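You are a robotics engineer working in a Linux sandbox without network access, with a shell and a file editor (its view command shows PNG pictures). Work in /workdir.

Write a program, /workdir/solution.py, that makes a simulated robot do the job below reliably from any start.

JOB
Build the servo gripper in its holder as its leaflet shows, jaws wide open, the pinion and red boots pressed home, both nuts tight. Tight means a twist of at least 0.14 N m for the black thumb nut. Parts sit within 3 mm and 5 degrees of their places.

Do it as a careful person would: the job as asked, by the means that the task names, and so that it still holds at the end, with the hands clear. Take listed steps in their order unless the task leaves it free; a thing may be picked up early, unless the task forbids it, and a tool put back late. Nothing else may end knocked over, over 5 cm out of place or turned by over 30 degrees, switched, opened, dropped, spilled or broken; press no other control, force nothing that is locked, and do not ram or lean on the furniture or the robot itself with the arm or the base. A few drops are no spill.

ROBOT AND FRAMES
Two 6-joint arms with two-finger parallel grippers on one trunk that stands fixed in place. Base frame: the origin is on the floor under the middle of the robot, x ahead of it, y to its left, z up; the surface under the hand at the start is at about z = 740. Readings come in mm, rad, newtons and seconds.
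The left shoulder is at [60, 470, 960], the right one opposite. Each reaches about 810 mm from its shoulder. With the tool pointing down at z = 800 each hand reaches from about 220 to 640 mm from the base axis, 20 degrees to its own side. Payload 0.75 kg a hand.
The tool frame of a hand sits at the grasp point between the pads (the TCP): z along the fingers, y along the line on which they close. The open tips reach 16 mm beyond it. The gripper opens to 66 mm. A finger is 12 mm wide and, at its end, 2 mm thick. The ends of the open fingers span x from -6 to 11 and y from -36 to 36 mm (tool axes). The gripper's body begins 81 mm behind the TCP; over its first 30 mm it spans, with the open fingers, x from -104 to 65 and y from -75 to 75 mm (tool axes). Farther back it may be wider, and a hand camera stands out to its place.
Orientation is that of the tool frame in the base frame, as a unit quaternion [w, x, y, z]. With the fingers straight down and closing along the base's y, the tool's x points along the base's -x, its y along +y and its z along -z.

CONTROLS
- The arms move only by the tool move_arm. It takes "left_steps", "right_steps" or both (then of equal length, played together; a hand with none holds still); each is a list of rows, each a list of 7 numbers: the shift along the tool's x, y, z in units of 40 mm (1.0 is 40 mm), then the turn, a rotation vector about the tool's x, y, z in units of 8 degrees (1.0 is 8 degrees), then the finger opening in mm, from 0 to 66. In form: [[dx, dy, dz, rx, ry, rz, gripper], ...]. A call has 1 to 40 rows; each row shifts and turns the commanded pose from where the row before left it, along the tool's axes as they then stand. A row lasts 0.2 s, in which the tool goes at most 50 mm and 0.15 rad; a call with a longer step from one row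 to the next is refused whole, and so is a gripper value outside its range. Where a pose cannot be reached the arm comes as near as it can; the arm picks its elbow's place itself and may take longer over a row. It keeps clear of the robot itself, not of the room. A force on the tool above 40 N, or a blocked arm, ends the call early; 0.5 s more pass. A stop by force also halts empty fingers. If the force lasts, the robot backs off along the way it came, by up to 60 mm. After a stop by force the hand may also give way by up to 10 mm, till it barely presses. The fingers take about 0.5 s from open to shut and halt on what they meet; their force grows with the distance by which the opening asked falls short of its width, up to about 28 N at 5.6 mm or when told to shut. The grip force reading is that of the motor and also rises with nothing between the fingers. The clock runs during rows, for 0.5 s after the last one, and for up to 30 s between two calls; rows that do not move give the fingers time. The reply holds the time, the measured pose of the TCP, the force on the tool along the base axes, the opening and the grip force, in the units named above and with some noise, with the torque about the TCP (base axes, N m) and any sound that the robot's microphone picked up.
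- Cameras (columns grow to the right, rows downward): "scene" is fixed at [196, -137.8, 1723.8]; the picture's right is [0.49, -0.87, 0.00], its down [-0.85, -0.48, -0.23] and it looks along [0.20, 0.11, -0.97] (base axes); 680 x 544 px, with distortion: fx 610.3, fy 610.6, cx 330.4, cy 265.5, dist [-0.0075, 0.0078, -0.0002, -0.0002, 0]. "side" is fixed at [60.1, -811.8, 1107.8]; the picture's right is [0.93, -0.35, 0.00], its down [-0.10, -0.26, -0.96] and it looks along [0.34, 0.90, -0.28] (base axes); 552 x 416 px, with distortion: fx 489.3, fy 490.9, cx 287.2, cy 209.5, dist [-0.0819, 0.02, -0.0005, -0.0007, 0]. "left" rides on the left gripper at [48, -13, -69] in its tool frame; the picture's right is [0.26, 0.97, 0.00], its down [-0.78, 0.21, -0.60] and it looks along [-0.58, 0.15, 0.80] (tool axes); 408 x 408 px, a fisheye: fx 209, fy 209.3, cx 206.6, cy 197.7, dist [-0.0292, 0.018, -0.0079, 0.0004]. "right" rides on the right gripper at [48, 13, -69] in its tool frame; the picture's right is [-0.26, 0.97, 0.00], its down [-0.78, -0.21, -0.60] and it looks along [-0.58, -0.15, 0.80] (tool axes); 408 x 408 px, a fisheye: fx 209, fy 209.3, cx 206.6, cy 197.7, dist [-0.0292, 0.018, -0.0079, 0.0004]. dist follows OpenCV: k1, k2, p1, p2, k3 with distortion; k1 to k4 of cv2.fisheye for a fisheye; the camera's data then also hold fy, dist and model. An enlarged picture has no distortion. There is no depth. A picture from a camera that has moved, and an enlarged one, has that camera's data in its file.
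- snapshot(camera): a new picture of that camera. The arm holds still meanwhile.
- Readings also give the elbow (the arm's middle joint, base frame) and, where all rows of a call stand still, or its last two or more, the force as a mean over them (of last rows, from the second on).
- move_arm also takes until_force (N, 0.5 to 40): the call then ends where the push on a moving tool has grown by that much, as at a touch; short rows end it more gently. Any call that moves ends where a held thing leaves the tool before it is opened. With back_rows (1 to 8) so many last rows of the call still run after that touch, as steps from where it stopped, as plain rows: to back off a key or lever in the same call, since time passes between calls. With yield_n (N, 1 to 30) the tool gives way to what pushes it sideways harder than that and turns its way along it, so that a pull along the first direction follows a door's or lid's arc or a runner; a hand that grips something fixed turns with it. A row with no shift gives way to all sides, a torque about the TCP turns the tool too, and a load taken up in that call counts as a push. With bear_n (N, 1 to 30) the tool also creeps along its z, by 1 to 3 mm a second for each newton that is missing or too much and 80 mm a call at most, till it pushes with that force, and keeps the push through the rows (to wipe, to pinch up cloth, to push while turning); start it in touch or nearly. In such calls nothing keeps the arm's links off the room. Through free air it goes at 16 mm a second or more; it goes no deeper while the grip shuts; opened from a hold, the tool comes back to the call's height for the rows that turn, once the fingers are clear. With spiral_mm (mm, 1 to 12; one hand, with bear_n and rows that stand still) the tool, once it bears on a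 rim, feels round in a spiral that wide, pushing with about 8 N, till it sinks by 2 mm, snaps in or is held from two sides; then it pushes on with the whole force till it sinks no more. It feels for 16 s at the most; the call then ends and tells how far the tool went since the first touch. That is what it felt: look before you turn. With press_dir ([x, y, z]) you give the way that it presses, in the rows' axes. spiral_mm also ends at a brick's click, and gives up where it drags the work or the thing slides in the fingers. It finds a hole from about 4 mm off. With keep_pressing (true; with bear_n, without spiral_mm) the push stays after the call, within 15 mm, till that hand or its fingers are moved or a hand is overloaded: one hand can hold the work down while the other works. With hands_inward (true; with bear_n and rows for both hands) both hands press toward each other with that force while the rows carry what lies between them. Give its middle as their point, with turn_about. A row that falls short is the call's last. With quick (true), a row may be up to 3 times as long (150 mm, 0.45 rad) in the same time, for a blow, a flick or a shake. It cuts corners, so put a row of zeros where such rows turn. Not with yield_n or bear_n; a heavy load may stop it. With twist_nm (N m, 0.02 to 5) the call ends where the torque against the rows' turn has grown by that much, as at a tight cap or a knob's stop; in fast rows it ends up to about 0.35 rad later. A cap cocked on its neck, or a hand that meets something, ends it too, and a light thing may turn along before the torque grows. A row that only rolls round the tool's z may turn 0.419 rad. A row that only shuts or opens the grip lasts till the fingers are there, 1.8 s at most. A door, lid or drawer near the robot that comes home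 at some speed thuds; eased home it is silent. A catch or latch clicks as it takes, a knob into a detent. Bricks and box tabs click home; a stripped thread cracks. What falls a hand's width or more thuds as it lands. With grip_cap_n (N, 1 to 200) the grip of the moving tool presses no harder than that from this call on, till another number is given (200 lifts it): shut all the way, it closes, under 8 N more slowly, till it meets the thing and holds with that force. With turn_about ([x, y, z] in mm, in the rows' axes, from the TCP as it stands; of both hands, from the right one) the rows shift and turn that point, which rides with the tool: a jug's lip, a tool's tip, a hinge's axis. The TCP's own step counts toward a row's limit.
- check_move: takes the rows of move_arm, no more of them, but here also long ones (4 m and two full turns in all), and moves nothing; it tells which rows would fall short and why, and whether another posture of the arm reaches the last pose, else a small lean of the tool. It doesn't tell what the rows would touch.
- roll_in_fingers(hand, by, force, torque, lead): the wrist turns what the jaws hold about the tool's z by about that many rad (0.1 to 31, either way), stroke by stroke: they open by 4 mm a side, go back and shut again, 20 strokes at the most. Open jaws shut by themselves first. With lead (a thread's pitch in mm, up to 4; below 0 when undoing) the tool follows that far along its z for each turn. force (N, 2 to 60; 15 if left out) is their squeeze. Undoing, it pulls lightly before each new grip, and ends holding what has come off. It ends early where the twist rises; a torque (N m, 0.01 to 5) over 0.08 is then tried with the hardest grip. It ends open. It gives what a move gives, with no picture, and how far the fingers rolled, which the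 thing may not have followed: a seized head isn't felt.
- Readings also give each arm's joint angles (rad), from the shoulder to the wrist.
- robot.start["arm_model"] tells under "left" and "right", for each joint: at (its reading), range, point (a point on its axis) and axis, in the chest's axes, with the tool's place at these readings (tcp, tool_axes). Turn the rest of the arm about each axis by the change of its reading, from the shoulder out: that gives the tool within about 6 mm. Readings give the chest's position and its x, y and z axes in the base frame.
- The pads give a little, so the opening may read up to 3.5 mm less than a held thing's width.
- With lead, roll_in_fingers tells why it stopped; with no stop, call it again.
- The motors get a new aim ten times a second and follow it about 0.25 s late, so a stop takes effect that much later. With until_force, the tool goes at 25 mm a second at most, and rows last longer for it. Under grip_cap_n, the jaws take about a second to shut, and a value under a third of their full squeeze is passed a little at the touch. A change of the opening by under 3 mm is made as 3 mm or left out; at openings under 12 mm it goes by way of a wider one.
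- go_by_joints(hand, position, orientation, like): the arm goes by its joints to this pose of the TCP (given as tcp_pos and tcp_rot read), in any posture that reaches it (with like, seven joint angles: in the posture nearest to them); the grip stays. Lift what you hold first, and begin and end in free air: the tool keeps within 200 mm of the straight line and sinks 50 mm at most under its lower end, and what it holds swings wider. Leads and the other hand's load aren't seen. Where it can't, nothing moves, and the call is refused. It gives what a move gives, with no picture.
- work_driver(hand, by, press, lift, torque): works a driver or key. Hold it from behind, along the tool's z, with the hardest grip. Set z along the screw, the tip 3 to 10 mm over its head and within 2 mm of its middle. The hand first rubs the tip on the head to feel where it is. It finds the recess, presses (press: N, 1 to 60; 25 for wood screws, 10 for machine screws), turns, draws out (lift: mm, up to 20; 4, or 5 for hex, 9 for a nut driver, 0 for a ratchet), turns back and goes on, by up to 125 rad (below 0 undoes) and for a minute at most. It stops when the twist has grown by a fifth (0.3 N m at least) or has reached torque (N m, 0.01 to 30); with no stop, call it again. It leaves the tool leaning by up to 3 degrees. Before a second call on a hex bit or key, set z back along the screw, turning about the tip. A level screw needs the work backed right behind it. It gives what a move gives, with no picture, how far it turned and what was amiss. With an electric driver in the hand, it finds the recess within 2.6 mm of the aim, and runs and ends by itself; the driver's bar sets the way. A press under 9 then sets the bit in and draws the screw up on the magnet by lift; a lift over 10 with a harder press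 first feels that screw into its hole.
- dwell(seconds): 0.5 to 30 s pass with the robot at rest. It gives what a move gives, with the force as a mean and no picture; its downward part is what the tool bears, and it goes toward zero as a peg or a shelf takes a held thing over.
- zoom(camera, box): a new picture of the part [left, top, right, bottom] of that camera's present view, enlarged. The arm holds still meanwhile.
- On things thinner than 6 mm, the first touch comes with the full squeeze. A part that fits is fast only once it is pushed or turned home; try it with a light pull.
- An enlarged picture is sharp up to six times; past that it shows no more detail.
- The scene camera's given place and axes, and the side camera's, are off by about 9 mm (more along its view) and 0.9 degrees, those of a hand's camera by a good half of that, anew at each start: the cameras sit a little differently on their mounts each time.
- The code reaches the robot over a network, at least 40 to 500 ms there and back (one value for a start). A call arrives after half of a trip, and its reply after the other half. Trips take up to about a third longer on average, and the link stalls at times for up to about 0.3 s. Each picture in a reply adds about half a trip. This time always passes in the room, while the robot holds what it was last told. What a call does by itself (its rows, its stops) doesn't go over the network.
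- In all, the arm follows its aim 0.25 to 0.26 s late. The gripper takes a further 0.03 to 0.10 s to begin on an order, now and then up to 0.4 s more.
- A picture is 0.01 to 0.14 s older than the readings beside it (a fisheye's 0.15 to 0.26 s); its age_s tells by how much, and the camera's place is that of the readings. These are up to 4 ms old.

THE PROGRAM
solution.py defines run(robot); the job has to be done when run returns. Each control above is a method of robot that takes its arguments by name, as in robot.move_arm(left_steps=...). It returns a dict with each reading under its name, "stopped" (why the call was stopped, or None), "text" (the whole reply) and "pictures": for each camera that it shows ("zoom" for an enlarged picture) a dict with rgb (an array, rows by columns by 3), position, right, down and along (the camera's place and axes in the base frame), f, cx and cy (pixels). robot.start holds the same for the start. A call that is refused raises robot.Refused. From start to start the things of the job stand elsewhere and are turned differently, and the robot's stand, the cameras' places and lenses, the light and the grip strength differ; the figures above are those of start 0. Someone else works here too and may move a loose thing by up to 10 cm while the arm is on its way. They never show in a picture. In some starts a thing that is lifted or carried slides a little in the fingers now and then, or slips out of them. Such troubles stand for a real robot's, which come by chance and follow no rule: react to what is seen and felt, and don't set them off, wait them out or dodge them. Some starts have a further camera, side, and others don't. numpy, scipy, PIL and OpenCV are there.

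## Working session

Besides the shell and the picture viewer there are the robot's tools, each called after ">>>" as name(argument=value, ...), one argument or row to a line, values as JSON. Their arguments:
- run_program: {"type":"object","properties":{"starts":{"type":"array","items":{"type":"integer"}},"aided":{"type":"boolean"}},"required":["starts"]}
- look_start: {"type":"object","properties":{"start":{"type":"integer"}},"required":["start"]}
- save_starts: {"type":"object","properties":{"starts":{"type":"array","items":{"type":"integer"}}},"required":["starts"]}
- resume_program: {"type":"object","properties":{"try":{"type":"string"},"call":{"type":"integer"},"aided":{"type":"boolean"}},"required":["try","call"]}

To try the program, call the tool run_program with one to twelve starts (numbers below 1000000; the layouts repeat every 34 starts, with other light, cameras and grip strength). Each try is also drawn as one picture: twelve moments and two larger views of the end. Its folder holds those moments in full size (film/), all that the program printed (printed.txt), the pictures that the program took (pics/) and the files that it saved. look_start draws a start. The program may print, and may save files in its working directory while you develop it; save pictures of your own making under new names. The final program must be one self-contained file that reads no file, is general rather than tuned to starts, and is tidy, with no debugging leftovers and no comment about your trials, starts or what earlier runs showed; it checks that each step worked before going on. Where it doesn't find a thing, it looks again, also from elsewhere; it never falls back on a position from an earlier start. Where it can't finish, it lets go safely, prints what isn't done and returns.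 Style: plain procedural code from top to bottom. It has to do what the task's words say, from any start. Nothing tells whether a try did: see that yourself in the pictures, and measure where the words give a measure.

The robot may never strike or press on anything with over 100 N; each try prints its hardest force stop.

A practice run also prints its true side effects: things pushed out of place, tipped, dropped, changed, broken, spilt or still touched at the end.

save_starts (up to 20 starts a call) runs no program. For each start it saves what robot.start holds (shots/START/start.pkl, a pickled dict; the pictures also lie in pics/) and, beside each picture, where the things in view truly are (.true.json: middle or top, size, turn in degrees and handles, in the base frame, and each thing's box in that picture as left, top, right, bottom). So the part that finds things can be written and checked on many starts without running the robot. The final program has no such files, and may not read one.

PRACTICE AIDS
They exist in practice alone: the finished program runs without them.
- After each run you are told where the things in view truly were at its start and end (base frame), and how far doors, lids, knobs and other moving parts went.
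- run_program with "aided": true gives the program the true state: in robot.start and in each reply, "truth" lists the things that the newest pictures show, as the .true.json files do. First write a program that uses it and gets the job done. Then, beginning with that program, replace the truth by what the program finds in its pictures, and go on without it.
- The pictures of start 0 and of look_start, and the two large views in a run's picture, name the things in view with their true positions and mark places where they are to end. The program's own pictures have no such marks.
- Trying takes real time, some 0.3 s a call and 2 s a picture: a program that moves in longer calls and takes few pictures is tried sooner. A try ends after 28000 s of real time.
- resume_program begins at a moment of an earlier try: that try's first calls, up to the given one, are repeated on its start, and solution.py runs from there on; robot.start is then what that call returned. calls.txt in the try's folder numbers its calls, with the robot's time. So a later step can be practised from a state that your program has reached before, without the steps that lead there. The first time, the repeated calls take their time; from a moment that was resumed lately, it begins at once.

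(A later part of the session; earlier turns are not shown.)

```bash
cd /workdir; cat src/c_models.py src/d_vision.py
```

```text
# ---------------------------------------------------------------------------
# The kit and the gripper. A part's frame has z up as it is built in, from its underside.
# ---------------------------------------------------------------------------

SIDES = (-1, 1)
STUD_Y = 33.0
TOOTH = 2 * np.pi / 24


def mirrored(side, near, far):
    return sorted([side * near, side * far])


def housing_shape():
    """The origin is on the table under the servo's shaft."""
    pieces = [block(-42, -10.6, -42, 42, 4, 32.7), block(30.6, 42, -42, 42, 4, 32.7)]
    for side in SIDES:
        pieces += [block(-42, 42, *mirrored(side, 10.6, 42), 4, 32.7),
                   block(-42, 42, *mirrored(side, 27, 42), 32.7, 45),
                   cylinder(0, side * STUD_Y, 3, 45, 72.5, rims=())]
    marks = [circle(0, side * STUD_Y, 2.7, 72.7) for side in SIDES] + [outline(rectangle(-10.6, 30.6, -10.6, 10.6), 32.7)]
    return make_shape(pieces, marks, hidden=[block(-12, 32, -12, 12, 4, 7)])


def holder_shape():
    """The tray that the housing stands in, with a millimetre of play."""
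    pieces = []
    for side in SIDES:
        pieces += [block(-48, 48, *mirrored(side, 43.3, 48), 0, 18),
                   block(*mirrored(side, 43.3, 48), -48, 48, 0, 18),
                   block(*mirrored(side, 48, 57.5), -47.7, 47.7, 0, 3)]
    return make_shape(pieces, [circle(side * 53.5, y, 3.7, 3.3) for side in SIDES for y in (-35.8, 35.8)])


def servo_shape():
    pieces = [block(-20, 20, -10, 10, 0, 35), block(-27, 27, -9, 9, 25.1, 27.4),
              cylinder(-10, 0, 3, 36, 42, rims=())]
    holes = [circle(a * 24.4, b * 5, 1.8, 27.4) for a in SIDES for b in SIDES]
    return make_shape(pieces, holes + [circle(-10, 0, 3, 42)] * 3)


def plate_shape():
    pieces, marks = [rounded_slab(50, 42, 5, 0, 4)], [circle(0, 0, 7.4, 4)]
    for side in SIDES:
        pieces += [block(-50, 50, *mirrored(side, 20.4, 24.6), 4, 12),
                   block(*mirrored(side, 46.5, 50), -20.4, 20.4, 4, 10),
                   cylinder(0, side * STUD_Y, 8, 4, 12)]
        pieces += [block(*mirrored(end, 15, 46.5), *mirrored(side, 8.8, 11.2), 4, 5.5) for end in SIDES]
        marks.append(circle(0, side * STUD_Y, 3.3, 12))
    return make_shape(pieces, marks)


def pinion_shape():
    marks = [circle(0, 0, 5.1, 25)]
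    for tooth in range(24):
        flanks = [[10.8, -1.0, 12.3], [12.9, -0.35, 12.3], [12.9, 0.35, 12.3], [10.8, 1.0, 12.3]]
        a, b, c, d = apply(turn_z(tooth * TOOTH), flanks)
        marks += [segment(a, b), segment(c, d)]
    pieces = [cylinder(0, 0, 6, 12.3, 24.1), cylinder(0, 0, 12.6, 4.5, 12.2, rims=())]
    return make_shape(pieces, marks, hidden=[cylinder(0, 0, 6, 0, 4.5)])


def rack_shape():
    """The origin is under the post's middle; the bar runs along -x with its teeth toward -y."""
    pieces = [block(-6, 6, -8, 8, 0, 48.8), block(-56, 6, 12, 20, 0, 7.6), block(-6, 6, 8, 12, 2.5, 7.6)]
    return make_shape(pieces, [outline(rectangle(-4.8, 4.8, -6.8, 6.8), 50)])


def cover_shape():
    holes = [circle(0, 0, 6.5, 8)] + [circle(0, side * STUD_Y, 3.3, 8) for side in SIDES]
    return make_shape([rounded_slab(18, 42, 8, 0, 8)], holes)


def nut_shape():
    return make_shape([cylinder(0, 0, 10.7, 6, 14.9), cylinder(0, 0, 6.75, 0, 6)], [circle(0, 0, 9.6, 16)])


def boot_shape():
    mouth, seam = outline(rectangle(-7.7, 7.7, -9.6, 9.6), 0), outline(rectangle(-9.4, 9.4, -11.4, 11.4), 21)
    return make_shape([block(-9.4, 9.4, -11.4, 11.4, 0, 24)], [mouth, seam])


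def finger_shape(side):
    """One finger of the shut gripper, in the tool frame."""
    mirror = np.array([1, side, 1])
    tip = np.array([[-0.9, 0, 16], [9.3, 0, 16], [9.3, 0.1, 16], [-0.9, 0.1, 16]])
    middle = np.array([[-14.4, 3.7, -22], [16.3, 3.7, -22], [16.3, 19.4, -22], [-14.4, 19.4, -22]])
    root = [(16.3, -22), (25, -31), (28, -38), (27, -44), (21, -50), (21, -81), (-22, -81), (-22, -45), (-14.4, -22)]
    root = np.array([[x, y, z] for x, z in root for y in (4.5, 24)])
    return make_shape([loft(tip * mirror, middle * mirror)], hidden=[{"corners": root * mirror}])


SHAPES = {"holder": holder_shape(), "housing": housing_shape(), "servo": servo_shape(), "plate": plate_shape(),
          "pinion": pinion_shape(), "rack": rack_shape(), "cover": cover_shape(), "nut": nut_shape(),
          "boot": boot_shape()}
FINGERS = {side: finger_shape(side) for side in SIDES}


def surface_points(corners, spacing):
    """Points on the lines between all corners of a convex solid, no closer together than needed."""
    shares = np.linspace(0, 1, int(np.ptp(corners, axis=0).max() / spacing) + 2)[:, None, None, None]
    points = (corners[:, None] * shares + corners * (1 - shares)).reshape(-1, 3)
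    points = np.vstack([corners, points[depth_outside(join_solids([hull_planes(corners)]), points) > -0.3]])
    return points[np.sort(np.unique(np.round(points / spacing), axis=0, return_index=True)[1])]


def hand_points():
    """The gripper's bar, its two camera housings and the wrist."""
    solids = [block(-25, 25, -76, 76, -110, -80), block(38, 65, -25, 25, -86, -57),
              block(-104, -62, -23, 23, -125, -87), block(-45, 32, -32, 32, -235, -110)]
    return np.vstack([surface_points(solid["corners"], 22) for solid in solids])


TIP = np.array([4.2, 0.0, 15.0])
HAND_POINTS = hand_points()
FINGER_POINTS = np.vstack([surface_points(piece, spacing) for piece, spacing in zip(FINGERS[1]["pieces"], (3.5, 9))])


def finger_points(opening):
    return np.vstack([(FINGER_POINTS + [0, opening / 2, 0]) * [1, side, 1] for side in SIDES])


def finger_bodies(tool, opening):
    return [(FINGERS[side], tool @ shift(0, side * opening / 2, 0)) for side in SIDES]


# ---------------------------------------------------------------------------
# Finding a known shape in a picture. A body is a pair (shape, pose).
# ---------------------------------------------------------------------------

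def make_view(picture):
    """An enlarged picture with its lens and its colour gradients."""
    rgb = cv2.GaussianBlur(np.asarray(picture["rgb"], np.float32), (0, 0), 0.8)
    red, green, blue = np.moveaxis(rgb, 2, 0)
    tones = np.dstack([(red + green + blue) / 3, (red - green) * 0.9, (red + green - 2 * blue) * 0.5])
    level = cv2.GaussianBlur(tones[..., 0], (0, 0), 7)[..., None] + 25
    gradients = np.dstack([cv2.Sobel(tones, cv2.CV_32F, 1, 0), cv2.Sobel(tones, cv2.CV_32F, 0, 1)]) / (8 * level)
    grain = float(np.median(np.linalg.norm(gradients[::3, ::3], axis=2)))
    return {"rgb": rgb, "gradients": gradients, "faint": 0.003 + 1.5 * grain,
            "f": picture["f"], "centre": np.array([picture["cx"], picture["cy"]]),
            "size": np.array(rgb.shape[1::-1])}


def project(view, points):
    """Pixels of points that are given in the camera's frame."""
    return points[..., :2] / np.maximum(points[..., 2:], 1e-3) * view["f"] + view["centre"]


def sample(image, pixels):
    pixels = np.asarray(pixels, np.float32)
    flat = pixels.reshape(-1, 2)
    padded = np.vstack([flat, np.zeros((-len(flat) % 256 + 256, 2), np.float32)]).reshape(-1, 256, 2)
    values = cv2.remap(image, padded, None, cv2.INTER_LINEAR, borderMode=cv2.BORDER_REPLICATE)
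    return values.reshape(-1, *image.shape[2:])[:len(flat)].reshape(*pixels.shape[:-1], *image.shape[2:])


def in_picture(view, points, margin=3):
    pixels = project(view, points)
    return (points[:, 2] > 10) & np.all((pixels > margin) & (pixels < view["size"] - 1 - margin), axis=1)


def blocked(bodies, points, grow=-0.2):
    """Whether the bodies stand between the camera and each point (all in the camera's frame)."""
    result = np.zeros(len(points), bool)
    for shape, pose in bodies:
        planes, starts = shape["solids"]
        normals = planes[:, :3] @ pose[:3, :3].T
        at_camera = planes[:, 3] - normals @ pose[:3, 3] - grow
        rate = points @ normals.T
        rate[np.abs(rate) < 1e-9] = 1e-9
        crossing = -at_camera / rate
        enter = np.maximum.reduceat(np.where(rate < 0, crossing, 0), starts, axis=1)
        leave = np.minimum.reduceat(np.where(rate > 0, crossing, 1), starts, axis=1)
        result |= np.any(np.maximum(enter, 0) < np.minimum(leave, 1), axis=1)
    return result


def seen_edges(view, bodies, screens=(), most=600):
    """Edge samples of the bodies that nothing hides, in the camera's frame."""
    edges = []
    for shape, pose in bodies:
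        eye = inverse(pose)[:3, 3]
        own = [shape["edges"]]
        for x, y, radius, z0, z1 in shape["rounds"]:
            away = np.hypot(eye[0] - x, eye[1] - y)
            if away > 1.2 * radius:
                for side in (-1, 1):
                    a = np.arctan2(eye[1] - y, eye[0] - x) + side * np.arccos(radius / away)
                    foot = [x + radius * np.cos(a), y + radius * np.sin(a)]
                    own.append(segment([*foot, z0], [*foot, z1]))
        own = np.vstack(own)
        edges.append(np.hstack([apply(pose, own[:, :3]), own[:, 3:] @ pose[:3, :3].T]))
    edges = np.vstack(edges)
    edges = edges[in_picture(view, edges[:, :3])]
    edges = edges[np.linalg.norm(np.cross(unit(edges[:, :3]), edges[:, 3:]), axis=1) > 0.25]
    edges = edges[::1 + len(edges) // (3 * most)]
    edges = edges[~blocked(bodies, edges[:, :3])]
    edges = edges[~blocked(screens, edges[:, :3], grow=0.6)]
    return edges[::1 + len(edges) // (2 * most)]


def edge_pixels(view, edges):
    """Where the edge samples lie in the picture, and their normals there."""
    pixels = project(view, edges[:, :3])
    along = unit(project(view, edges[:, :3] + 0.1 * edges[:, 3:]) - pixels)
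    return pixels, along[:, ::-1] * [1, -1]


def edge_strength(view, pixels, normals):
    """Change of colour across the normals, and the part of it that runs the wrong way."""
    gradient = np.concatenate([sample(view["gradients"][..., :3], pixels),
                               sample(view["gradients"][..., 3:], pixels)], axis=-1)
    nx, ny = normals[..., :1], normals[..., 1:]
    across = np.linalg.norm(gradient[..., :3] * nx + gradient[..., 3:] * ny, axis=-1)
    along = np.linalg.norm(gradient[..., :3] * ny - gradient[..., 3:] * nx, axis=-1)
    return across, along


def match_edges(view, pixels, normals, reach):
    """For each sample the offset to the likeliest edge along its normal, and its merit."""
    offsets = np.arange(-24, 25) * max(0.5, reach / 20)
    offsets = offsets[np.abs(offsets) <= reach + 1]
    across, along = edge_strength(view, pixels[:, None] + offsets[:, None] * normals[:, None], normals[:, None])
    clear = np.maximum(across - 1.3 * along, 0)
    merit = clear ** 2 / (clear ** 2 + view["faint"] ** 2) * (0.75 + 0.25 * clear / (clear + 8 * view["faint"]))
    merit[:, 1:-1] *= (across[:, 1:-1] >= across[:, :-2]) & (across[:, 1:-1] >= across[:, 2:])
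    merit[:, [0, -1]] = 0
    best = np.clip(np.argmax(merit * np.exp(-(offsets / reach) ** 2), axis=1), 1, len(offsets) - 2)
    rows = np.arange(len(pixels))
    before, at, after = (across[rows, best + k] for k in (-1, 0, 1))
    fine = np.clip((before - after) / (2 * np.minimum(before - 2 * at + after, -1e-9)), -0.5, 0.5)
    return offsets[best] + fine * (offsets[1] - offsets[0]), merit[rows, best]


def pixel_slopes(view, points, normals, pivot):
    """How far samples move along their normals for small shifts and turns about the pivot."""
    depth = points[:, 2:]
    pull = np.hstack([normals, -np.sum(normals * points[:, :2], axis=1, keepdims=True) / depth]) * view["f"] / depth
    return np.hstack([pull @ pivot[:3, :3], np.cross(points - pivot[:3, 3], pull) @ pivot[:3, :3]])


def fit_edges(view, bodies, pivot, doubt, screens=(), start=None, reaches=(9, 6, 4, 3, 2, 2)):
    """Move the bodies as one, about the pivot, till their edges lie on the picture's.

    All poses are in the camera's frame. doubt is the covariance of the given place, along the
    pivot's axes. Gives the motion, the share of edges found, and the information that they hold.
    """
    motion, trust = np.eye(4) if start is None else start, np.linalg.inv(doubt)
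    result = {"motion": motion, "six": np.zeros(6), "found": 0.0, "count": 0, "information": np.zeros((6, 6))}
    for reach in reaches:
        edges = seen_edges(view, [(shape, motion @ pose) for shape, pose in bodies], screens)
        if len(edges) < 12:
            return dict(result, found=0.0)
        pixels, normals = edge_pixels(view, edges)
        offset, merit = match_edges(view, pixels, normals, reach)
        slopes = pixel_slopes(view, edges[:, :3], normals, motion @ pivot)
        so_far = to_six(inverse(pivot) @ motion @ pivot)
        worth = min(1.0, 40 / len(edges)) / max(0.5, reach / 5) ** 2
        step = np.zeros(6)
        for width in (1.2, 0.8, 0.6, 0.5):
            left_over = (offset - slopes @ step) / max(width * reach, 1.2)
            weight = worth * merit * np.maximum(1 - left_over ** 2, 0) ** 2
            information = slopes.T @ (slopes * weight[:, None])
            step = np.linalg.solve(information + trust, slopes.T @ (weight * offset) - trust @ so_far)
        motion = motion @ pivot @ from_six(step) @ inverse(pivot)
        near = np.exp(-((offset - slopes @ step) / 1.3) ** 2)
        result = {"motion": motion, "six": to_six(inverse(pivot) @ motion @ pivot),
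                  "found": float(np.mean(merit * near)), "count": len(edges), "information": information}
    return result


def direction_maps(view, coarse):
    """For eight edge directions, how well an edge near each pixel agrees (every coarse-th pixel)."""
    if ("maps", coarse) not in view:
        gx, gy = view["gradients"][..., :3], view["gradients"][..., 3:]
        xx, xy, yy = (gx * gx).sum(2), (gx * gy).sum(2), (gy * gy).sum(2)
        maps = []
        for a in np.arange(8) * np.pi / 8:
            across = xx * np.cos(a) ** 2 + xy * np.sin(2 * a) + yy * np.sin(a) ** 2
            clear = np.maximum(across - 4 * (xx + yy - across), 0).astype(np.float32)
            merit = cv2.dilate(clear / (clear + (2 * view["faint"]) ** 2), np.ones((coarse | 1, coarse | 1)))
            maps.append(cv2.GaussianBlur(merit, (0, 0), 0.6 * coarse)[::coarse, ::coarse])
        view["maps", coarse] = np.array(maps, np.float32)
    return view["maps", coarse]


def best_shift(view, pixels, normals, radius, coarse=3):
    """The shift in the picture, within the radius, that puts the most samples on edges."""
    span = int(radius / coarse) + 1
    maps = np.pad(direction_maps(view, coarse), ((0, 0), (span, span + 1), (span, span + 1)))
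    bins = np.round(np.arctan2(normals[:, 1], normals[:, 0]) * 8 / np.pi).astype(int) % 8
    score = np.zeros((2 * span + 1, 2 * span + 1), np.float32)
    for (column, row), which in zip(np.round(pixels / coarse).astype(int), bins):
        score += maps[which, row:row + 2 * span + 1, column:column + 2 * span + 1]
    steps = np.arange(-span, span + 1)
    score *= (1 - 0.12 * (steps[:, None] ** 2 + steps ** 2) / span ** 2) / len(pixels)
    row, column = np.unravel_index(np.argmax(score), score.shape)
    return np.array([steps[column], steps[row]]) * coarse, float(score[row, column])


def locate(view, bodies, pivot, doubt, screens=(), starts=None, radius=0.0, keep=3):
    """Like fit_edges, from several starting motions, each first slid by up to radius mm."""
    trials = []
    for start in starts or [np.eye(4)]:
        edges = seen_edges(view, [(shape, start @ pose) for shape, pose in bodies], screens, most=150)
        if len(edges) < 12:
            continue
        middle = np.median(edges[:, :3], axis=0)
        moved, score = best_shift(view, *edge_pixels(view, edges), radius * view["f"] / middle[2])
        target = unit(middle + [*(moved * middle[2] / view["f"]), 0]) * np.linalg.norm(middle)
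        trials.append((score, shift(target - middle) @ start))
    trials.sort(key=lambda trial: -trial[0])
    fits = [fit_edges(view, bodies, pivot, doubt, screens, start) for _, start in trials[:keep]]
    fits.append(fit_edges(view, bodies, pivot, doubt, screens, (starts or [None])[0]))
    return max(fits, key=lambda fit: fit["found"] * min(1.0, fit["count"] / 40))
```

```bash
cd /workdir; cat src/e_arm.py src/f_calibration.py
```

```text
# ---------------------------------------------------------------------------
# The arm's kinematics. Six joint angles, from the shoulder to the wrist.
# ---------------------------------------------------------------------------

HANDS = ("left", "right")
UPPER_ARM, FOREARM, HAND_LENGTH, ELBOW_BEND = 305.9, 300.0, 199.7, 0.196


def about_z(angle):
    c, s = np.cos(angle), np.sin(angle)
    return np.array([[c, -s, 0], [s, c, 0], [0, 0, 1]])


def about_y(angle):
    c, s = np.cos(angle), np.sin(angle)
    return np.array([[c, 0, s], [0, 1, 0], [-s, 0, c]])


def arm_frames(arm, joints):
    """The tool's pose, and the axis of each joint with a point on it."""
    way, shoulder = arm["way"], arm["shoulder"]
    base = about_z(way * joints[0])
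    elbow = shoulder + (base @ about_y(joints[1] + ELBOW_BEND))[:, 2] * UPPER_ARM
    fore = base @ about_y(joints[1] + joints[2])
    wrist = elbow + fore[:, 2] * FOREARM
    rolled = fore @ about_z(way * joints[3])
    pose = np.eye(4)
    pose[:3, :3] = rolled @ about_y(joints[4]) @ about_z(way * joints[5])
    pose[:3, 3] = wrist + pose[:3, 2] * HAND_LENGTH
    axes = np.array([way * UP, base[:, 1], base[:, 1], way * fore[:, 2], rolled[:, 1], way * pose[:3, 2]])
    return pose, axes, np.array([shoulder, shoulder, elbow, wrist, wrist, wrist])


def tool_pose(arm, joints):
    return arm_frames(arm, joints)[0]


def jacobian(arm, joints):
    """Shift (mm) and turn (rad) of the tool, along the base axes, for each joint."""
    pose, axes, points = arm_frames(arm, joints)
    return np.vstack([np.cross(axes, pose[:3, 3] - points).T, axes.T])


def joints_for(arm, pose):
    """The elbow-up posture for a pose, or None where it is out of reach."""
    wrist = pose[:3, 3] - pose[:3, 2] * HAND_LENGTH - arm["shoulder"]
    reach = np.linalg.norm(wrist)
    if not 60 < reach < UPPER_ARM + FOREARM - 0.5:
        return None
    heading, slope = np.arctan2(wrist[1], wrist[0]), np.arccos(wrist[2] / reach)
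    upper = slope - np.arccos((UPPER_ARM ** 2 + reach ** 2 - FOREARM ** 2) / (2 * UPPER_ARM * reach))
    fore = slope + np.arccos((FOREARM ** 2 + reach ** 2 - UPPER_ARM ** 2) / (2 * FOREARM * reach))
    rest = (about_z(heading) @ about_y(fore)).T @ pose[:3, :3]
    way = arm["way"]
    return np.array([way * heading, upper - ELBOW_BEND, fore - upper + ELBOW_BEND,
                     way * np.arctan2(rest[1, 2], rest[0, 2]), np.arccos(np.clip(rest[2, 2], -1, 1)),
                     way * np.arctan2(rest[2, 1], -rest[2, 0])])


# ---------------------------------------------------------------------------
# Where everything truly is. One estimate holds the holder's place, each camera's
# mounting and each arm's errors; pictures of known shapes refine it.
# ---------------------------------------------------------------------------

UNKNOWNS = {"holder": slice(0, 4), "scene": slice(4, 10),
            "left": slice(10, 16), "left joints": slice(16, 22), "left play": slice(22, 28), "left base": slice(28, 31),
            "right": slice(31, 37), "right joints": slice(37, 43), "right play": slice(43, 49), "right base": slice(49, 52)}
JOINT_OFFSETS = np.array([1.6, 0.6, 0.8, 5.0, 2.5, 5.0]) * DEG
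JOINT_PLAY = np.array([0.001, 0.0015, 0.002, 0.004, 0.004, 0.004])
ARM_PLAY = spread(0.3, 0.1)
TABLE_HEIGHT = 740.0


def camera_pose(picture):
    pose = shift(picture["position"])
    left, _, right = np.linalg.svd(np.column_stack([picture["right"], picture["down"], picture["along"]]))
    pose[:3, :3] = left @ right
    return pose


def read_pose(reply, hand):
    w, *vector = unit(reply[hand + "_tcp_rot"])
    return shift(reply[hand + "_tcp_pos"]) @ turn(unit(vector) * 2 * np.arctan2(np.linalg.norm(vector), w))


def start_work(robot):
    """Everything that the program keeps track of."""
    start = robot.start
    chest = np.array(start["chest position"])
    lenses = {name: {"pose": camera_pose(picture), "f": picture["f"], "fisheye": name in HANDS,
                     "centre": np.array([picture["cx"], picture["cy"]]), "size": picture["rgb"].shape[1::-1]}
              for name, picture in start["pictures"].items()}
    work = {"robot": robot, "lenses": lenses, "parts": [], "arms": {}, "touched": False, "fixtures": [], "heard": "",
            "estimate": np.zeros(52)}
    work["estimate"][2] = TABLE_HEIGHT
    for hand, way in zip(HANDS, SIDES):
        model = start["arm_model"][hand]
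        arm = {"hand": hand, "way": way, "shoulder": chest + model["point"][1], "base": np.zeros(3),
               "limits": np.delete(model["range"], 2, axis=0), "grip": start[hand + "_opening"],
               "mount": inverse(read_pose(start, hand)) @ lenses[hand]["pose"], "slack": np.zeros(6),
               "holds": None, "calibrated": False, "looseness": 2.0, "looked from": np.zeros(6), "joints": np.zeros(6)}
        work["arms"][hand] = arm
        take_readings(arm, start)
        arm["slack"] = np.zeros(6)
    of_arm = [*np.diag(spread([4, 4, 9], 0.45)), *JOINT_OFFSETS ** 2, *JOINT_PLAY ** 2, 25, 25, 2]
    work["doubt"] = np.diag([900, 900, 4, 0.1, *np.diag(spread([6, 6, 14], 0.7)), *of_arm, *of_arm])
    return work


def take_readings(arm, reply):
    """The pose reading is finer than the joint readings, except for its turn."""
    hand = arm["hand"]
    joints = np.delete(reply[hand + "_joint angles"], 2)
    error = to_six(read_pose(reply, hand) @ inverse(tool_pose(arm, joints)))
    error[:3] = reply[hand + "_tcp_pos"] + arm["base"] - tool_pose(arm, joints)[:3, 3]
    scale = np.array([1, 1, 1, 80, 80, 80]) / 0.06
    slopes = jacobian(arm, joints) * scale[:, None]
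    joints = joints + np.linalg.solve(slopes.T @ slopes + np.eye(6) / 0.0006 ** 2, slopes.T @ (error * scale))
    arm["slack"], arm["joints"] = arm["slack"] + arm["joints"] - joints, joints
    arm["opening"] = reply[hand + "_opening"]
    arm["force"], arm["torque"] = np.array(reply[hand + "_wrist_force"]), np.array(reply[hand + "_torque"])


def known(work, name, estimate=None):
    return (work["estimate"] if estimate is None else estimate)[UNKNOWNS[name]]


def holder_pose(work, estimate=None):
    x, y, z, yaw = known(work, "holder", estimate)
    return shift(x, y, z) @ turn_z(yaw)


def table_height(work):
    return known(work, "holder")[2]


def joint_errors(work, arm, estimate=None):
    return known(work, arm["hand"] + " joints", estimate) + known(work, arm["hand"] + " play", estimate)


def true_joints(work, arm):
    return arm["joints"] + joint_errors(work, arm)


def loosen(work, arm, joints):
    """What was learnt about the play in an arm's joints fades as they move to these angles."""
    kept, play = np.exp(-np.linalg.norm(joints - arm["looked from"]) / 0.4), UNKNOWNS[arm["hand"] + " play"]
    work["estimate"][play] *= kept
    work["doubt"][play] *= kept
    work["doubt"][:, play] *= kept
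    work["doubt"][play, play] += (1 - kept ** 2) * np.diag(JOINT_PLAY * arm["looseness"]) ** 2
    arm["looked from"] = joints


def true_tool(work, arm):
    return tool_pose(arm, true_joints(work, arm))


def true_mount(work, arm, estimate=None):
    return arm["mount"] @ from_six(known(work, arm["hand"], estimate))


def true_camera(work, view, estimate=None):
    """The true pose of the camera that took a view."""
    name = view["camera"]
    if name not in HANDS:
        return view["pose"] @ from_six(known(work, name, estimate))
    arm = work["arms"][name]
    tool = tool_pose(arm, view["joints"] + joint_errors(work, arm, estimate))
    return shift(known(work, name + " base", estimate) - arm["base"]) @ tool @ true_mount(work, arm, estimate)


def take_view(work, camera, points=None, margin=8.0):
    """An enlarged picture that holds the given points of the room, or all that the camera sees."""
    lens, arm = work["lenses"][camera], work["arms"].get(camera)
    view = {"camera": camera, "pose": lens["pose"], "joints": arm["joints"] if arm else None}
    border = 60 if arm else 0
    low, high = np.array([border, border]), np.array(lens["size"]) - border
    if points is not None:
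        points = apply(inverse(true_camera(work, view)), points)
        sideways = np.linalg.norm(points[:, :2], axis=1, keepdims=True) + 1e-9
        angle = np.arctan2(sideways, points[:, 2:])
        pixels = points[:, :2] / sideways * lens["f"] * (angle if arm else np.tan(np.minimum(angle, 1.4)))
        pixels = np.clip(pixels + lens["centre"], low, high)
        half = np.maximum(np.ptp(pixels, axis=0) / 2 + margin * lens["f"] / np.linalg.norm(points, axis=1).mean(), 34)
        middle = np.clip((pixels.min(axis=0) + pixels.max(axis=0)) / 2, low + 34, high - 34)
        low, high = np.maximum(middle - half, low), np.minimum(middle + half, high)
    picture = work["robot"].zoom(camera=camera, box=[int(v) for v in (*low, *high)])["pictures"]["zoom"]
    view.update(make_view(picture), pose=camera_pose(picture))
    if arm:
        loosen(work, arm, arm["joints"])
    return view


def placed(pose, bodies):
    return [(shape, pose @ own) for shape, own in bodies]


def refine(work, view, bodies, pose_for, play, screens=(), least=0.4):
    """Fit bodies whose pose before the camera follows from the estimate, and learn from the fit."""
    estimate, doubt = work["estimate"], work["doubt"]
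    pose = pose_for(estimate)
    back = inverse(pose)
    slopes = np.column_stack([to_six(back @ pose_for(estimate + step)) / 1e-4 for step in np.eye(len(estimate)) * 1e-4])
    expected = slopes @ doubt @ slopes.T + play
    radius = 2.5 * np.sqrt(np.trace(expected[:3, :3]))
    count = int(np.clip(4 * radius, 6, 90))
    guesses = np.random.default_rng(0).multivariate_normal(np.zeros(6), 2 * (expected + expected.T) / 2, count)
    starts = [np.eye(4)] + [pose @ from_six(guess) @ back for guess in guesses]
    fit = locate(view, placed(pose, bodies), pose, expected, screens, starts, 1.4 * radius, keep=1 + count // 12)
    fit["surprise"], fit["seen"] = fit["six"] @ np.linalg.solve(expected, fit["six"]), fit["motion"] @ pose
    fit["good"] = fit["found"] > least and fit["count"] > 25 and fit["surprise"] < 45
    note("refine", view["camera"], "found %.2f n %d surprise %.1f" % (fit["found"], fit["count"], fit["surprise"]), six(from_six(fit["six"])))  #D
    sketch(view, "refine", placed(fit["motion"] @ pose, bodies), screens)  #D
    if fit["good"]:
        gain, information = doubt @ slopes.T, fit["information"]
        work["estimate"] = estimate + gain @ np.linalg.solve(expected, fit["six"])
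        doubt = doubt - gain @ information @ np.linalg.solve(np.eye(6) + expected @ information, gain.T)
        work["doubt"] = (doubt + doubt.T) / 2
        for hand, arm in work["arms"].items():
            base = known(work, hand + " base").copy()
            arm.update(shoulder=arm["shoulder"] + base - arm["base"], base=base)
    return fit


def hand_screens(work, view, load=True):
    """The fingers, and what they hold, in the frame of their own camera."""
    arm = work["arms"].get(view["camera"])
    if arm is None:
        return []
    tool = inverse(true_mount(work, arm))
    screens = finger_bodies(tool, arm["opening"])
    if load and arm["holds"]:
        screens.append((SHAPES[arm["holds"]["kind"]], tool @ arm["in hand"]))
    return screens


def look_at_fingers(work, arm):
    """Learn how the hand's camera sits, from the open fingers."""
    bodies = finger_bodies(np.eye(4), arm["opening"])
    tips = [[x, side * 45, z] for side in SIDES for x, z in ((12, 16), (-8, -8))]
    view = take_view(work, arm["hand"], apply(true_tool(work, arm), tips), margin=10)
    return refine(work, view, bodies, lambda estimate: inverse(true_mount(work, arm, estimate)),
                  spread(0.4, 0.3))["good"]


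def built_bodies(work, but=None):
    """The holder, the housing and the parts that are built in, in the housing's frame."""
    return [(SHAPES["holder"], np.eye(4)), (SHAPES["housing"], np.eye(4))] + [
        (SHAPES[part["kind"]], part["seat"]) for part in work["parts"] if part["state"] == "built" and part is not but]


def loose_bodies(work, but=None):
    return [(SHAPES[part["kind"]], part["pose"]) for part in work["parts"]
            if part["state"] == "loose" and part["pose"] is not None and part is not but]


def housing_touched(work):
    """The housing may have slid in its holder."""
    work["touched"] = True
    work["doubt"][UNKNOWNS["holder"], UNKNOWNS["holder"]] += np.diag([0.8, 0.8, 0.0, 0.8 * DEG]) ** 2


def look_at_housing(work, camera):
    """Refine the estimate by a picture of the housing and of what is rigid with it."""
    rigid = ["housing", "plate", "cover"] + ([] if work["touched"] else ["holder"])
    is_rigid = [any(shape is SHAPES[kind] for kind in rigid) for shape, _ in built_bodies(work)]
    bodies = list(itertools.compress(built_bodies(work), is_rigid))
    others = list(itertools.compress(built_bodies(work), np.logical_not(is_rigid)))
    unsure = np.diag(work["doubt"])[UNKNOWNS[camera + " joints"]].max() > (1.8 * DEG) ** 2 if camera in HANDS else True
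    corners = np.vstack([apply(holder_pose(work) @ pose, shape["corners"]) for shape, pose in bodies])
    view = take_view(work, camera, corners, 25 if unsure else 6)
    screens = placed(inverse(true_camera(work, view)), placed(holder_pose(work), others) + loose_bodies(work))
    return refine(work, view, bodies,
                  lambda estimate: inverse(true_camera(work, view, estimate)) @ holder_pose(work, estimate),
                  ARM_PLAY, screens + hand_screens(work, view))
```

```bash
cd /workdir; cat src/g_motion.py src/h_planning.py
```

```text
# ---------------------------------------------------------------------------
# Moving. A joint stands still until its command leads it by the friction band,
# so each command is sent that far ahead, in the direction that the joint goes.
# ---------------------------------------------------------------------------

FRICTION_BAND = np.array([0.002, 0.0165, 0.006, 0.003, 0.004, 0.003])
RESTING_LEAD = FRICTION_BAND * [1, 0.7, 1, 1, 1, 1]
STIFFNESS = np.array([75, 245, 225, 60, 70, 10]) * 1000.0
LANDING_SCATTER = np.array([0.0008, 0.001, 0.004, 0.002, 0.0015, 0.002])
SAFE_REACH = 592.0
WIDE_OPEN = 66.0
ROW_UNITS = np.array([40, 40, 40, 8 * DEG, 8 * DEG, 8 * DEG])


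def point_slopes(arm, joints, point):
    """The Jacobian for a point that rides with the tool."""
    slopes = jacobian(arm, joints)
    slopes[:3] += np.cross(slopes[3:].T, tool_pose(arm, joints)[:3, :3] @ point).T
    return slopes


def pressing_lead(arm, newtons, point=TIP):
    """How far each command has to lead its joint for the point to press straight down."""
    return -newtons * point_slopes(arm, arm["joints"], point)[2] / STIFFNESS


def send(work, arm, commands, grip, **options):
    """Play joint commands, one to a row. Gives why it stopped, or None.

    Rows are relative, so the arm's slack (how far its command leads it) is kept count of.
    """
    before = arm["joints"]
    poses = [tool_pose(arm, joints) for joints in [before + arm["slack"], *commands]]
    rows = []
    for start, end, opening in zip(poses, poses[1:], np.broadcast_to(grip, len(commands))):
        step = to_six(inverse(start) @ end)
        count = int(max(np.linalg.norm(step[:3]) / 48, np.linalg.norm(step[3:]) / 0.14)) + 1
        stages = [between(start, end, share) for share in np.linspace(0, 1, count + 1)]
        rows += [[*map(float, to_six(inverse(a) @ b) / ROW_UNITS), float(np.clip(opening, 0, WIDE_OPEN))]
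                 for a, b in zip(stages, stages[1:])]
    for first in range(0, len(rows), 40):
        reply = work["robot"].move_arm(**{arm["hand"] + "_steps": rows[first:first + 40]}, **options)
        for each in work["arms"].values():
            take_readings(each, reply)
        work["heard"] += reply.get("heard") or ""
        if reply["stopped"]:
            break
    arm["grip"], arm["slack"] = rows[-1][6], commands[-1] - arm["joints"]
    if reply["stopped"] or "bear_n" in options:
        arm["slack"] = pressing_lead(arm, max(arm["force"][2], 0))
    if arm["force"][2] < 9:
        arm["slack"] = np.clip(arm["slack"], -FRICTION_BAND, FRICTION_BAND)
    return reply["stopped"]


def leads_for(arm, path):
    """For each step of a path in joint angles, the lead that overcomes the friction."""
    lead, leads = np.clip(arm["slack"], -RESTING_LEAD, RESTING_LEAD), []
    for row in range(1, len(path)):
        ahead = path[min(row + 1, len(path) - 1)] - path[row - 1]
        lead = np.where(np.abs(ahead) > 0.0003, np.sign(ahead) * FRICTION_BAND, lead)
        leads.append(lead)
    return np.array(leads)


def follow(work, arm, path, grip=None, **options):
    """Go through true joint angles, one to a row."""
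    path = np.vstack([arm["joints"], np.array(path) - joint_errors(work, arm)])
    leads = leads_for(arm, path)
    stopped = send(work, arm, path[1:] + leads, arm["grip"] if grip is None else grip, **options)
    if not stopped and arm["force"][2] < 6.5:
        trust = np.clip(np.abs(arm["joints"] - path[0]) / 0.012, 0, 0.6) + 0.4 * (np.abs(path[-1] - path[0]).max() > 0.25)
        arm["slack"] += trust * (leads[-1] - arm["slack"])
    return stopped


def paced(arm, joints_at, pace, least=1):
    """Joint angles along a way that runs from 0 to 1, at no more than pace mm a row, eased at both ends."""
    shares = np.linspace(0, 1, 25)
    joints = np.unwrap([joints_at(share) for share in shares], axis=0)
    poses = [tool_pose(arm, q) for q in joints]
    steps = np.array([to_six(inverse(a) @ b) for a, b in zip(poses, poses[1:])])
    effort = np.max([np.linalg.norm(steps[:, :3], axis=1) / pace,
                     np.linalg.norm(steps[:, 3:], axis=1) / min(0.115, pace / 150),
                     np.abs(np.diff(joints, axis=0)).max(axis=1) / 0.2], axis=0)
    effort = np.concatenate([[0], np.cumsum(effort + 1e-9)])
    speeds = np.ones(max(least, int(np.ceil(effort[-1] + (1 if effort[-1] > 3 else 0)))))
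    speeds[[0, -1]] = 0.5 if effort[-1] > 3 else 1
    along = np.interp(np.cumsum(speeds) / speeds.sum() * effort[-1], effort, shares)
    return np.column_stack([np.interp(along, shares, column) for column in joints.T])


def within_reach(arm, pose, reach=SAFE_REACH):
    """The pose, drawn level toward the shoulder as far as the reach needs."""
    wrist = pose[:3, 3] - pose[:3, 2] * HAND_LENGTH - arm["shoulder"]
    excess = np.hypot(*wrist[:2]) - np.sqrt(max(reach ** 2 - wrist[2] ** 2, 1))
    return shift(-max(excess, 0) * unit(wrist * [1, 1, 0])) @ pose


def reachable_joints(arm, pose):
    return joints_for(arm, within_reach(arm, pose, UPPER_ARM + FOREARM - 3))


def straight(arm, start, end, pace):
    return paced(arm, lambda share: reachable_joints(arm, between(start, end, share)), pace)


def glide(work, arm, pose, pace=12.0, **options):
    """Straight to a true pose of the tool."""
    return follow(work, arm, straight(arm, true_tool(work, arm), pose, pace), **options)


def miss(work, arm, pose, point=None):
    """How far the point (by default between the fingertips) and the tool's turn are from the pose."""
    tool, point = true_tool(work, arm), TIP if point is None else point
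    return apply(pose, point) - apply(tool, point), to_six(pose @ inverse(tool))[3:]


def sparing_step(arm, slopes, wanted):
    """The joint step for a small motion. Each joint that moves lands a little off, so those that can be spared stay put."""
    choices = []
    for moving in itertools.product((0, 1), repeat=6):
        free = slopes * moving
        step = np.linalg.solve(free.T @ free + 900 * np.eye(6), free.T @ wanted)
        scatter = LANDING_SCATTER * np.where(step * arm["slack"] > 0, 1.0, 1.5) * np.linalg.norm(free, axis=0)
        choices.append((np.sum((slopes @ step - wanted) ** 2) + np.sum(scatter ** 2), step))
    return min(choices, key=lambda choice: choice[0])[1]


def nudge(work, arm, pose, point=TIP, pace=5.0, grip=None):
    """A short move."""
    joints, scale = true_joints(work, arm), 1 / np.array([0.4, 0.4, 1.0, 0.7 * DEG, 0.7 * DEG, 0.4 * DEG])
    offset, angle = miss(work, arm, pose, point)
    step = sparing_step(arm, point_slopes(arm, joints, point) * scale[:, None], np.concatenate([offset, angle]) * scale)
    if np.abs(step).max() > 0.06:
        return glide(work, arm, pose, pace, grip=grip)
    count = int(np.linalg.norm(offset) / pace) + 1
    return follow(work, arm, [joints + step * (row + 1) / count for row in range(count)], grip)


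def take_aim(work, arm, pose, point, mm, radius):
    """Hover where a stroke of the shoulder alone leads to the pose, true to so many mm within the radius of the point."""
    scale = np.array([1 / mm, 1 / mm, 0, 0.25 / mm / DEG, 0.25 / mm / DEG, radius / mm])
    for attempt in range(12):
        joints = true_joints(work, arm)
        slopes, wanted = point_slopes(arm, joints, point), np.concatenate(miss(work, arm, pose, point))
        swing = slopes[:, 1] / slopes[2, 1]
        left_over = (wanted - swing * wanted[2]) * scale
        note(" aim", (wanted - swing * wanted[2])[:2].round(2), (wanted[3:] / DEG).round(1), "h %.1f" % -wanted[2])  #D
        if np.linalg.norm(left_over) < 1.2 + 0.12 * attempt and 1 < -wanted[2] < 8:
            return
        step = sparing_step(arm, (slopes - np.outer(swing, slopes[2])) * scale[:, None], left_over)
        height = slopes[2] @ step - wanted[2]
        if not 2 < height < 7:
            step[1] = (4 - height) / slopes[2, 1]
        follow(work, arm, [joints + step])


def swing_by(work, arm, height, point):
    """Up or down by the shoulder alone, which keeps the tool on one arc."""
    joints, count = true_joints(work, arm), int(abs(height) / 3) + 1
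    step = np.eye(6)[1] * height / point_slopes(arm, joints, point)[2, 1]
    return follow(work, arm, [joints + step * (row + 1) / count for row in range(count)])


def sink(work, arm, pose, heights, point=TIP, grip=None):
    """Down to heights over a pose, stage by stage. Tells whether each stage was reached."""
    for height in heights:
        stopped = nudge(work, arm, lifted(pose, height), point, grip=grip)
        offset, angle = miss(work, arm, lifted(pose, height), point)
        note("sink", height, offset.round(1), (angle / DEG).round(1), arm["force"].round())  #D
        if stopped or arm["force"][2] > 9:
            return False
    return offset[2] > -2


def set_grip(work, arm, opening, rows=1, **options):
    send(work, arm, [arm["joints"] + arm["slack"]] * rows, opening, **options)
    return arm["opening"]


def press_down(work, arm, forces, point=TIP):
    """Press straight down where the hand is, with each of these forces in turn."""
    for newtons in forces:
        lead = pressing_lead(arm, newtons, point)
        end = arm["joints"] + lead + np.sign(lead) * FRICTION_BAND * [0, 1, 0, 0, 0, 0]
        start = arm["joints"] + arm["slack"]
        if send(work, arm, [(start + end) / 2, end, end], arm["grip"]):
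            break


def ease_off(work, arm):
    """Take back whatever push the hand has, without moving it."""
    send(work, arm, [arm["joints"] + arm["slack"] * share for share in (0.5, 0)], arm["grip"])


def lowest_point(arm, pose):
    points = [HAND_POINTS, finger_points(arm["opening"])[::7]]
    if arm["holds"]:
        points.append(apply(arm["in hand"], SHAPES[arm["holds"]["kind"]]["corners"]))
    return (np.vstack(points) @ pose[2, :3]).min() + pose[2, 3]


def travel_height(work):
    tops = [apply(pose, shape["corners"])[:, 2].max() for shape, pose in built_bodies(work)]
    return table_height(work) + max(tops) + 18


def at_travel_height(work, arm, pose):
    return within_reach(arm, lifted(pose, max(0.0, travel_height(work) - lowest_point(arm, pose))))


def rise(work, arm):
    """Straight up till hand and load clear everything on the table."""
    for _ in range(3):
        start = true_tool(work, arm)
        if lowest_point(arm, start) > travel_height(work) - 7:
            break
        glide(work, arm, at_travel_height(work, arm, start), 18.0)


def travel(work, arm, pose, grip=None):
    """Up, over by the joints, and down to the pose."""
    rise(work, arm)
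    first, last = at_travel_height(work, arm, true_tool(work, arm)), at_travel_height(work, arm, pose)
    begin, end = reachable_joints(arm, first), reachable_joints(arm, last)
    loosen(work, arm, end)
    begin[5] += 2 * np.pi * np.round((true_joints(work, arm)[5] - begin[5]) / (2 * np.pi))

    def over(share):
        joints = begin + share * (end - begin)
        raised_joints = reachable_joints(arm, at_travel_height(work, arm, tool_pose(arm, joints)))
        return joints + wrap(raised_joints - joints)

    legs = [paced(arm, over, 38.0)]
    if np.linalg.norm(last[:3, 3] - pose[:3, 3]) > 1:
        legs.append(straight(arm, last, pose, 18.0))
    return follow(work, arm, np.vstack([*legs, legs[-1][-1]]), grip)


def tool_along(heading, lean, flipped=False):
    """The tool pointing down, leaning toward the heading; flipped, its camera is on the upper side."""
    return turn_z(heading) @ turn_y(np.pi - lean) @ turn_z(np.pi * flipped)


def park(work, arm):
    """Out of the way of the other arm and of the scene camera."""
    place = arm["shoulder"] + [235, 0, 70]
    pose = shift(place) @ tool_along(0, 0)
    if np.linalg.norm(true_tool(work, arm)[:3, 3] - place) > 40:
        travel(work, arm, pose, None if arm["holds"] else WIDE_OPEN)


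def make_room(work, arm):
    for other in work["arms"].values():
        if other is not arm:
            park(work, other)


# ---------------------------------------------------------------------------
# Planning: which hand takes a part, and how, so that it can also build it in
# ---------------------------------------------------------------------------

# For each kind: the turns about its z that leave it the same, and how far above its seat it first meets something.
SYMMETRY = {"holder": 1, "servo": 1, "plate": 2, "pinion": 24, "rack": 1, "cover": 2, "nut": 24, "boot": 2}
ENTRY = {"servo": 25.5, "plate": 28.0, "pinion": 4.5, "rack": 9.0, "cover": 16.0, "nut": 8.0, "boot": 20.5}

APPROACH_GAP, RELEASE_GAP, DETOUR_COST = 6.0, 3.0, 5.0
LIMIT_MARGINS = np.array([0.16, 0.045, 0.16, 0.16, 0.16, 0.16])

# Where the fingertips may take a part: x, y, the z of their lowest corner, the heading across
# the closing line, the width, and a cost.
HOLDS = {
    "servo": [(x, 0, 25, 0, 20, 0.02 * abs(x)) for x in (-8, 0, 10)] + [(0, 0, 30, 90, 40, 2.0)],
    "plate": [(x, 0, 6.2, 0, 49.2, 0.03 * x) for x in (15, 21, 30)] + [(48.2, 0, 5.5, 90, 3.5, 3.0)]
             + [(0, STUD_Y, 5.5, heading, 16, 1.5 + abs(heading - 90) / 25) for heading in (70, 90, 110)],
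    "pinion": [(0, 0, 15, 0, 12, 0)],
    "rack": [(0, 0, 23, 0, 16, 0), (0, 0, 23, 90, 12, 0.2)],
    "cover": [(0, y, 2.2, 90, 36, 0.03 * y) for y in (0, 12, 20, 27)],
    "nut": [(0, 0, 7, 0, 21.4, 0)],
    "boot": [(0, 0, 9, 0, 22.8, 0)],
}


def grasps_in(frame, holds, leans):
    grasps = []
    for x, y, z, heading, width, cost in holds:
        for lean in leans * DEG:
            place = frame @ shift(x, y, z + np.cos(lean) + 5.1 * abs(np.sin(lean)))
            for flipped in (False, True):
                pose = place @ tool_along(heading * DEG, lean, flipped) @ shift(-TIP)
                grasps.append({"pose": pose, "width": width, "cost": cost + (lean / 0.7) ** 2})
    return grasps


def askew_holds(x, z, length, width):
    """Holds at any heading on a box; they do only for moving it."""
    return [(x, 0, z, a, width * abs(np.cos(a * DEG)) + length * abs(np.sin(a * DEG)), 3.0 if a % 90 else 0.5)
            for a in range(0, 180, 15)]


def grasps_for(kind, to_build):
    """Poses of the tool in the part's frame, each with the width that it grips and a cost."""
    grasps = grasps_in(np.eye(4), HOLDS[kind], np.arange(0 if SYMMETRY[kind] > 2 else -70, 71, 5))
    if kind == "boot" and not to_build:
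        grasps += grasps_in(turn_y(np.pi / 2), askew_holds(-12, -6, 24, 22.8), np.arange(-50, 51, 10))
    if kind == "rack" and not to_build:
        grasps += grasps_in(np.eye(4), askew_holds(0, 38, 12, 16), np.arange(-65, 66, 10))
    return grasps


def posture_cost(arm, pose, lenient=False):
    """How near a pose takes the arm to its limits; infinite beyond them."""
    joints = joints_for(arm, pose)
    if joints is None:
        return np.inf
    reach = np.linalg.norm(pose[:3, 3] - pose[:3, 2] * HAND_LENGTH - arm["shoulder"])
    room = (np.minimum(joints - arm["limits"][:, 0], arm["limits"][:, 1] - joints) / LIMIT_MARGINS).min()
    if room < 0.2 or not lenient and (reach > SAFE_REACH + 6 or room < 1 or joints[4] < 0.25 or abs(joints[3]) > 1.8):
        return np.inf
    return (max(reach - 550, 0) / 28) ** 2 + (max(0.6 - joints[4], 0) / 0.3) ** 2 + (max(3 - room, 0) / 1.5) ** 2


def obstacles(work, but=None):
    """Everything that stands on the table, as bodies in the room."""
    return placed(holder_pose(work), built_bodies(work)) + loose_bodies(work, but) + work["fixtures"]


def clearance(bodies, points, enough):
    """The least distance of the points from the bodies, up to what is enough."""
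    least = enough
    for shape, pose in bodies:
        own = (points - pose[:3, 3]) @ pose[:3, :3]
        near = np.all((own > shape["low"] - enough) & (own < shape["high"] + enough), axis=1)
        if near.any():
            least = min(least, depth_outside(shape["solids"], own[near]).min())
    return least


def swept(points, heights):
    return np.vstack([points + height * UP for height in heights])


def crowding_cost(work, bodies, own, pose, opening):
    """How near the hand comes to things on its way down to the pose; infinite where it would touch."""
    hand, fingers = apply(pose, HAND_POINTS), apply(pose, finger_points(opening))
    over_table = hand[:, 2].min() - table_height(work)
    if over_table < 12 or fingers[:, 2].min() < table_height(work) + 0.5:
        return np.inf
    hand_room = clearance(bodies + [own], swept(hand, (0, 30)), 25)
    finger_room = clearance(bodies, swept(fingers, (0, 10, 25)), 5)
    if hand_room < 9 or finger_room < 0.9 or clearance([own], swept(fingers, (0, 10, 25)), 2) < 1.2:
        return np.inf
    return ((25 - hand_room) / 12) ** 2 + ((5 - finger_room) / 3.5) ** 2 + (max(60 - over_table, 0) / 35) ** 2


def best_hold(work, arm, kind, pose, grasp, bodies, gap, lenient=False):
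    """The cheapest way to hold a part at a pose by a grasp: its cost, and the pose as it is then turned.

    Lenient, it gives the least bad one where a planned hold has just ceased to work.
    """
    turned = [pose @ turn_z(2 * np.pi * k / SYMMETRY[kind]) for k in range(SYMMETRY[kind])]
    costs = [posture_cost(arm, each @ grasp["pose"], lenient) for each in turned]
    best = (np.inf, pose)
    for k in np.argsort(costs):
        if costs[k] >= best[0]:
            break
        crowding = crowding_cost(work, bodies, (SHAPES[kind], pose), turned[k] @ grasp["pose"], grasp["width"] + 2 * gap)
        cost = costs[k] + (min(crowding, 30) if lenient else crowding)
        best = (cost, turned[k]) if cost < best[0] else best
    return best


def holds_at(work, part, pose, gap, to_build):
    """All pairs of arm and grasp that work with the part at a pose, the cheapest first."""
    bodies, found = obstacles(work, but=part), []
    for arm in work["arms"].values():
        for grasp in grasps_for(part["kind"], to_build):
            cost = best_hold(work, arm, part["kind"], pose, grasp, bodies, gap)[0] + grasp["cost"]
            if cost < np.inf:
                found.append((cost, arm, grasp))
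    return sorted(found, key=lambda hold: hold[0])


def best_of(work, part, holds, pose, gap, bodies, limit=np.inf):
    """Of holds that work elsewhere, the one that is cheapest when it also has to work at this pose."""
    best = (limit, None, None)
    for cost, arm, grasp in holds:
        if cost >= best[0]:
            break
        cost += best_hold(work, arm, part["kind"], pose, grasp, bodies, gap)[0]
        best = (cost, arm, grasp) if cost < best[0] else best
    return best


def free_spots(work, part):
    """Poses of the part, lying as it does, on free patches of the mat."""
    shape, bodies = SHAPES[part["kind"]], obstacles(work, but=part)
    middle = apply(part["pose"], (shape["low"] + shape["high"]) / 2) * [1, 1, 0]
    radius = np.linalg.norm((apply(part["pose"], shape["corners"]) - middle)[:, :2], axis=1).max()
    spots = []
    for x, y in itertools.product(np.arange(*REACHED[:2], 15), np.arange(*REACHED[2:], 15)):
        if mat_room(work, x, y) < radius + 8:
            continue
        column = np.array([[x, y, table_height(work) + z] for z in (3, 12)])
        room = clearance(bodies, column, radius + 35) - radius
        if room > 14:
            spots.append((-min(room, 35) + 0.08 * np.hypot(x - 340, y), x, y))
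    chosen = []
    for _, x, y in sorted(spots):
        if len(chosen) < 14 and all(np.hypot(x - a, y - b) > 55 for a, b in chosen):
            chosen.append((x, y))
    return [shift(x, y, 0) @ turn_z(angle) @ shift(-middle) @ part["pose"]
            for x, y in chosen for angle in np.arange(1 if SYMMETRY[part["kind"]] > 2 else 12) * 30 * DEG]


def plan(work, part, seat):
    """Arm and grasp, and the spot where the part has to be set down first (None: straight to its seat)."""
    bodies = obstacles(work, but=part)
    at_seat = holds_at(work, part, seat, RELEASE_GAP, True)
    if not at_seat:
        return None
    direct, arm, grasp = best_of(work, part, at_seat, part["pose"], APPROACH_GAP, bodies)
    best = (direct, arm, grasp, None)
    if direct > at_seat[0][0] + DETOUR_COST:
        at_part = holds_at(work, part, part["pose"], APPROACH_GAP, False)
        for spot in free_spots(work, part) if at_part else []:
            spent = DETOUR_COST / 2 + best_of(work, part, at_seat[:40], spot, APPROACH_GAP, bodies,
                                              best[0] - DETOUR_COST / 2 - at_part[0][0] / 2)[0]
            if spent == np.inf:
                continue
            cost, arm, grasp = best_of(work, part, at_part[:40], spot, APPROACH_GAP, bodies, 2 * (best[0] - spent))
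            if arm is not None and spent + cost / 2 < best[0] - 1e-6:
                best = (spent + cost / 2, arm, grasp, spot)
    note("plan", part["kind"], "seat %.1f direct %.1f best %.1f" % (at_seat[0][0], direct, best[0]), best[1] and best[1]["hand"], best[2] and describe(best[2]), None if best[3] is None else best[3][:2, 3].round())  #D
    return best[1:] if best[1] is not None else None
```

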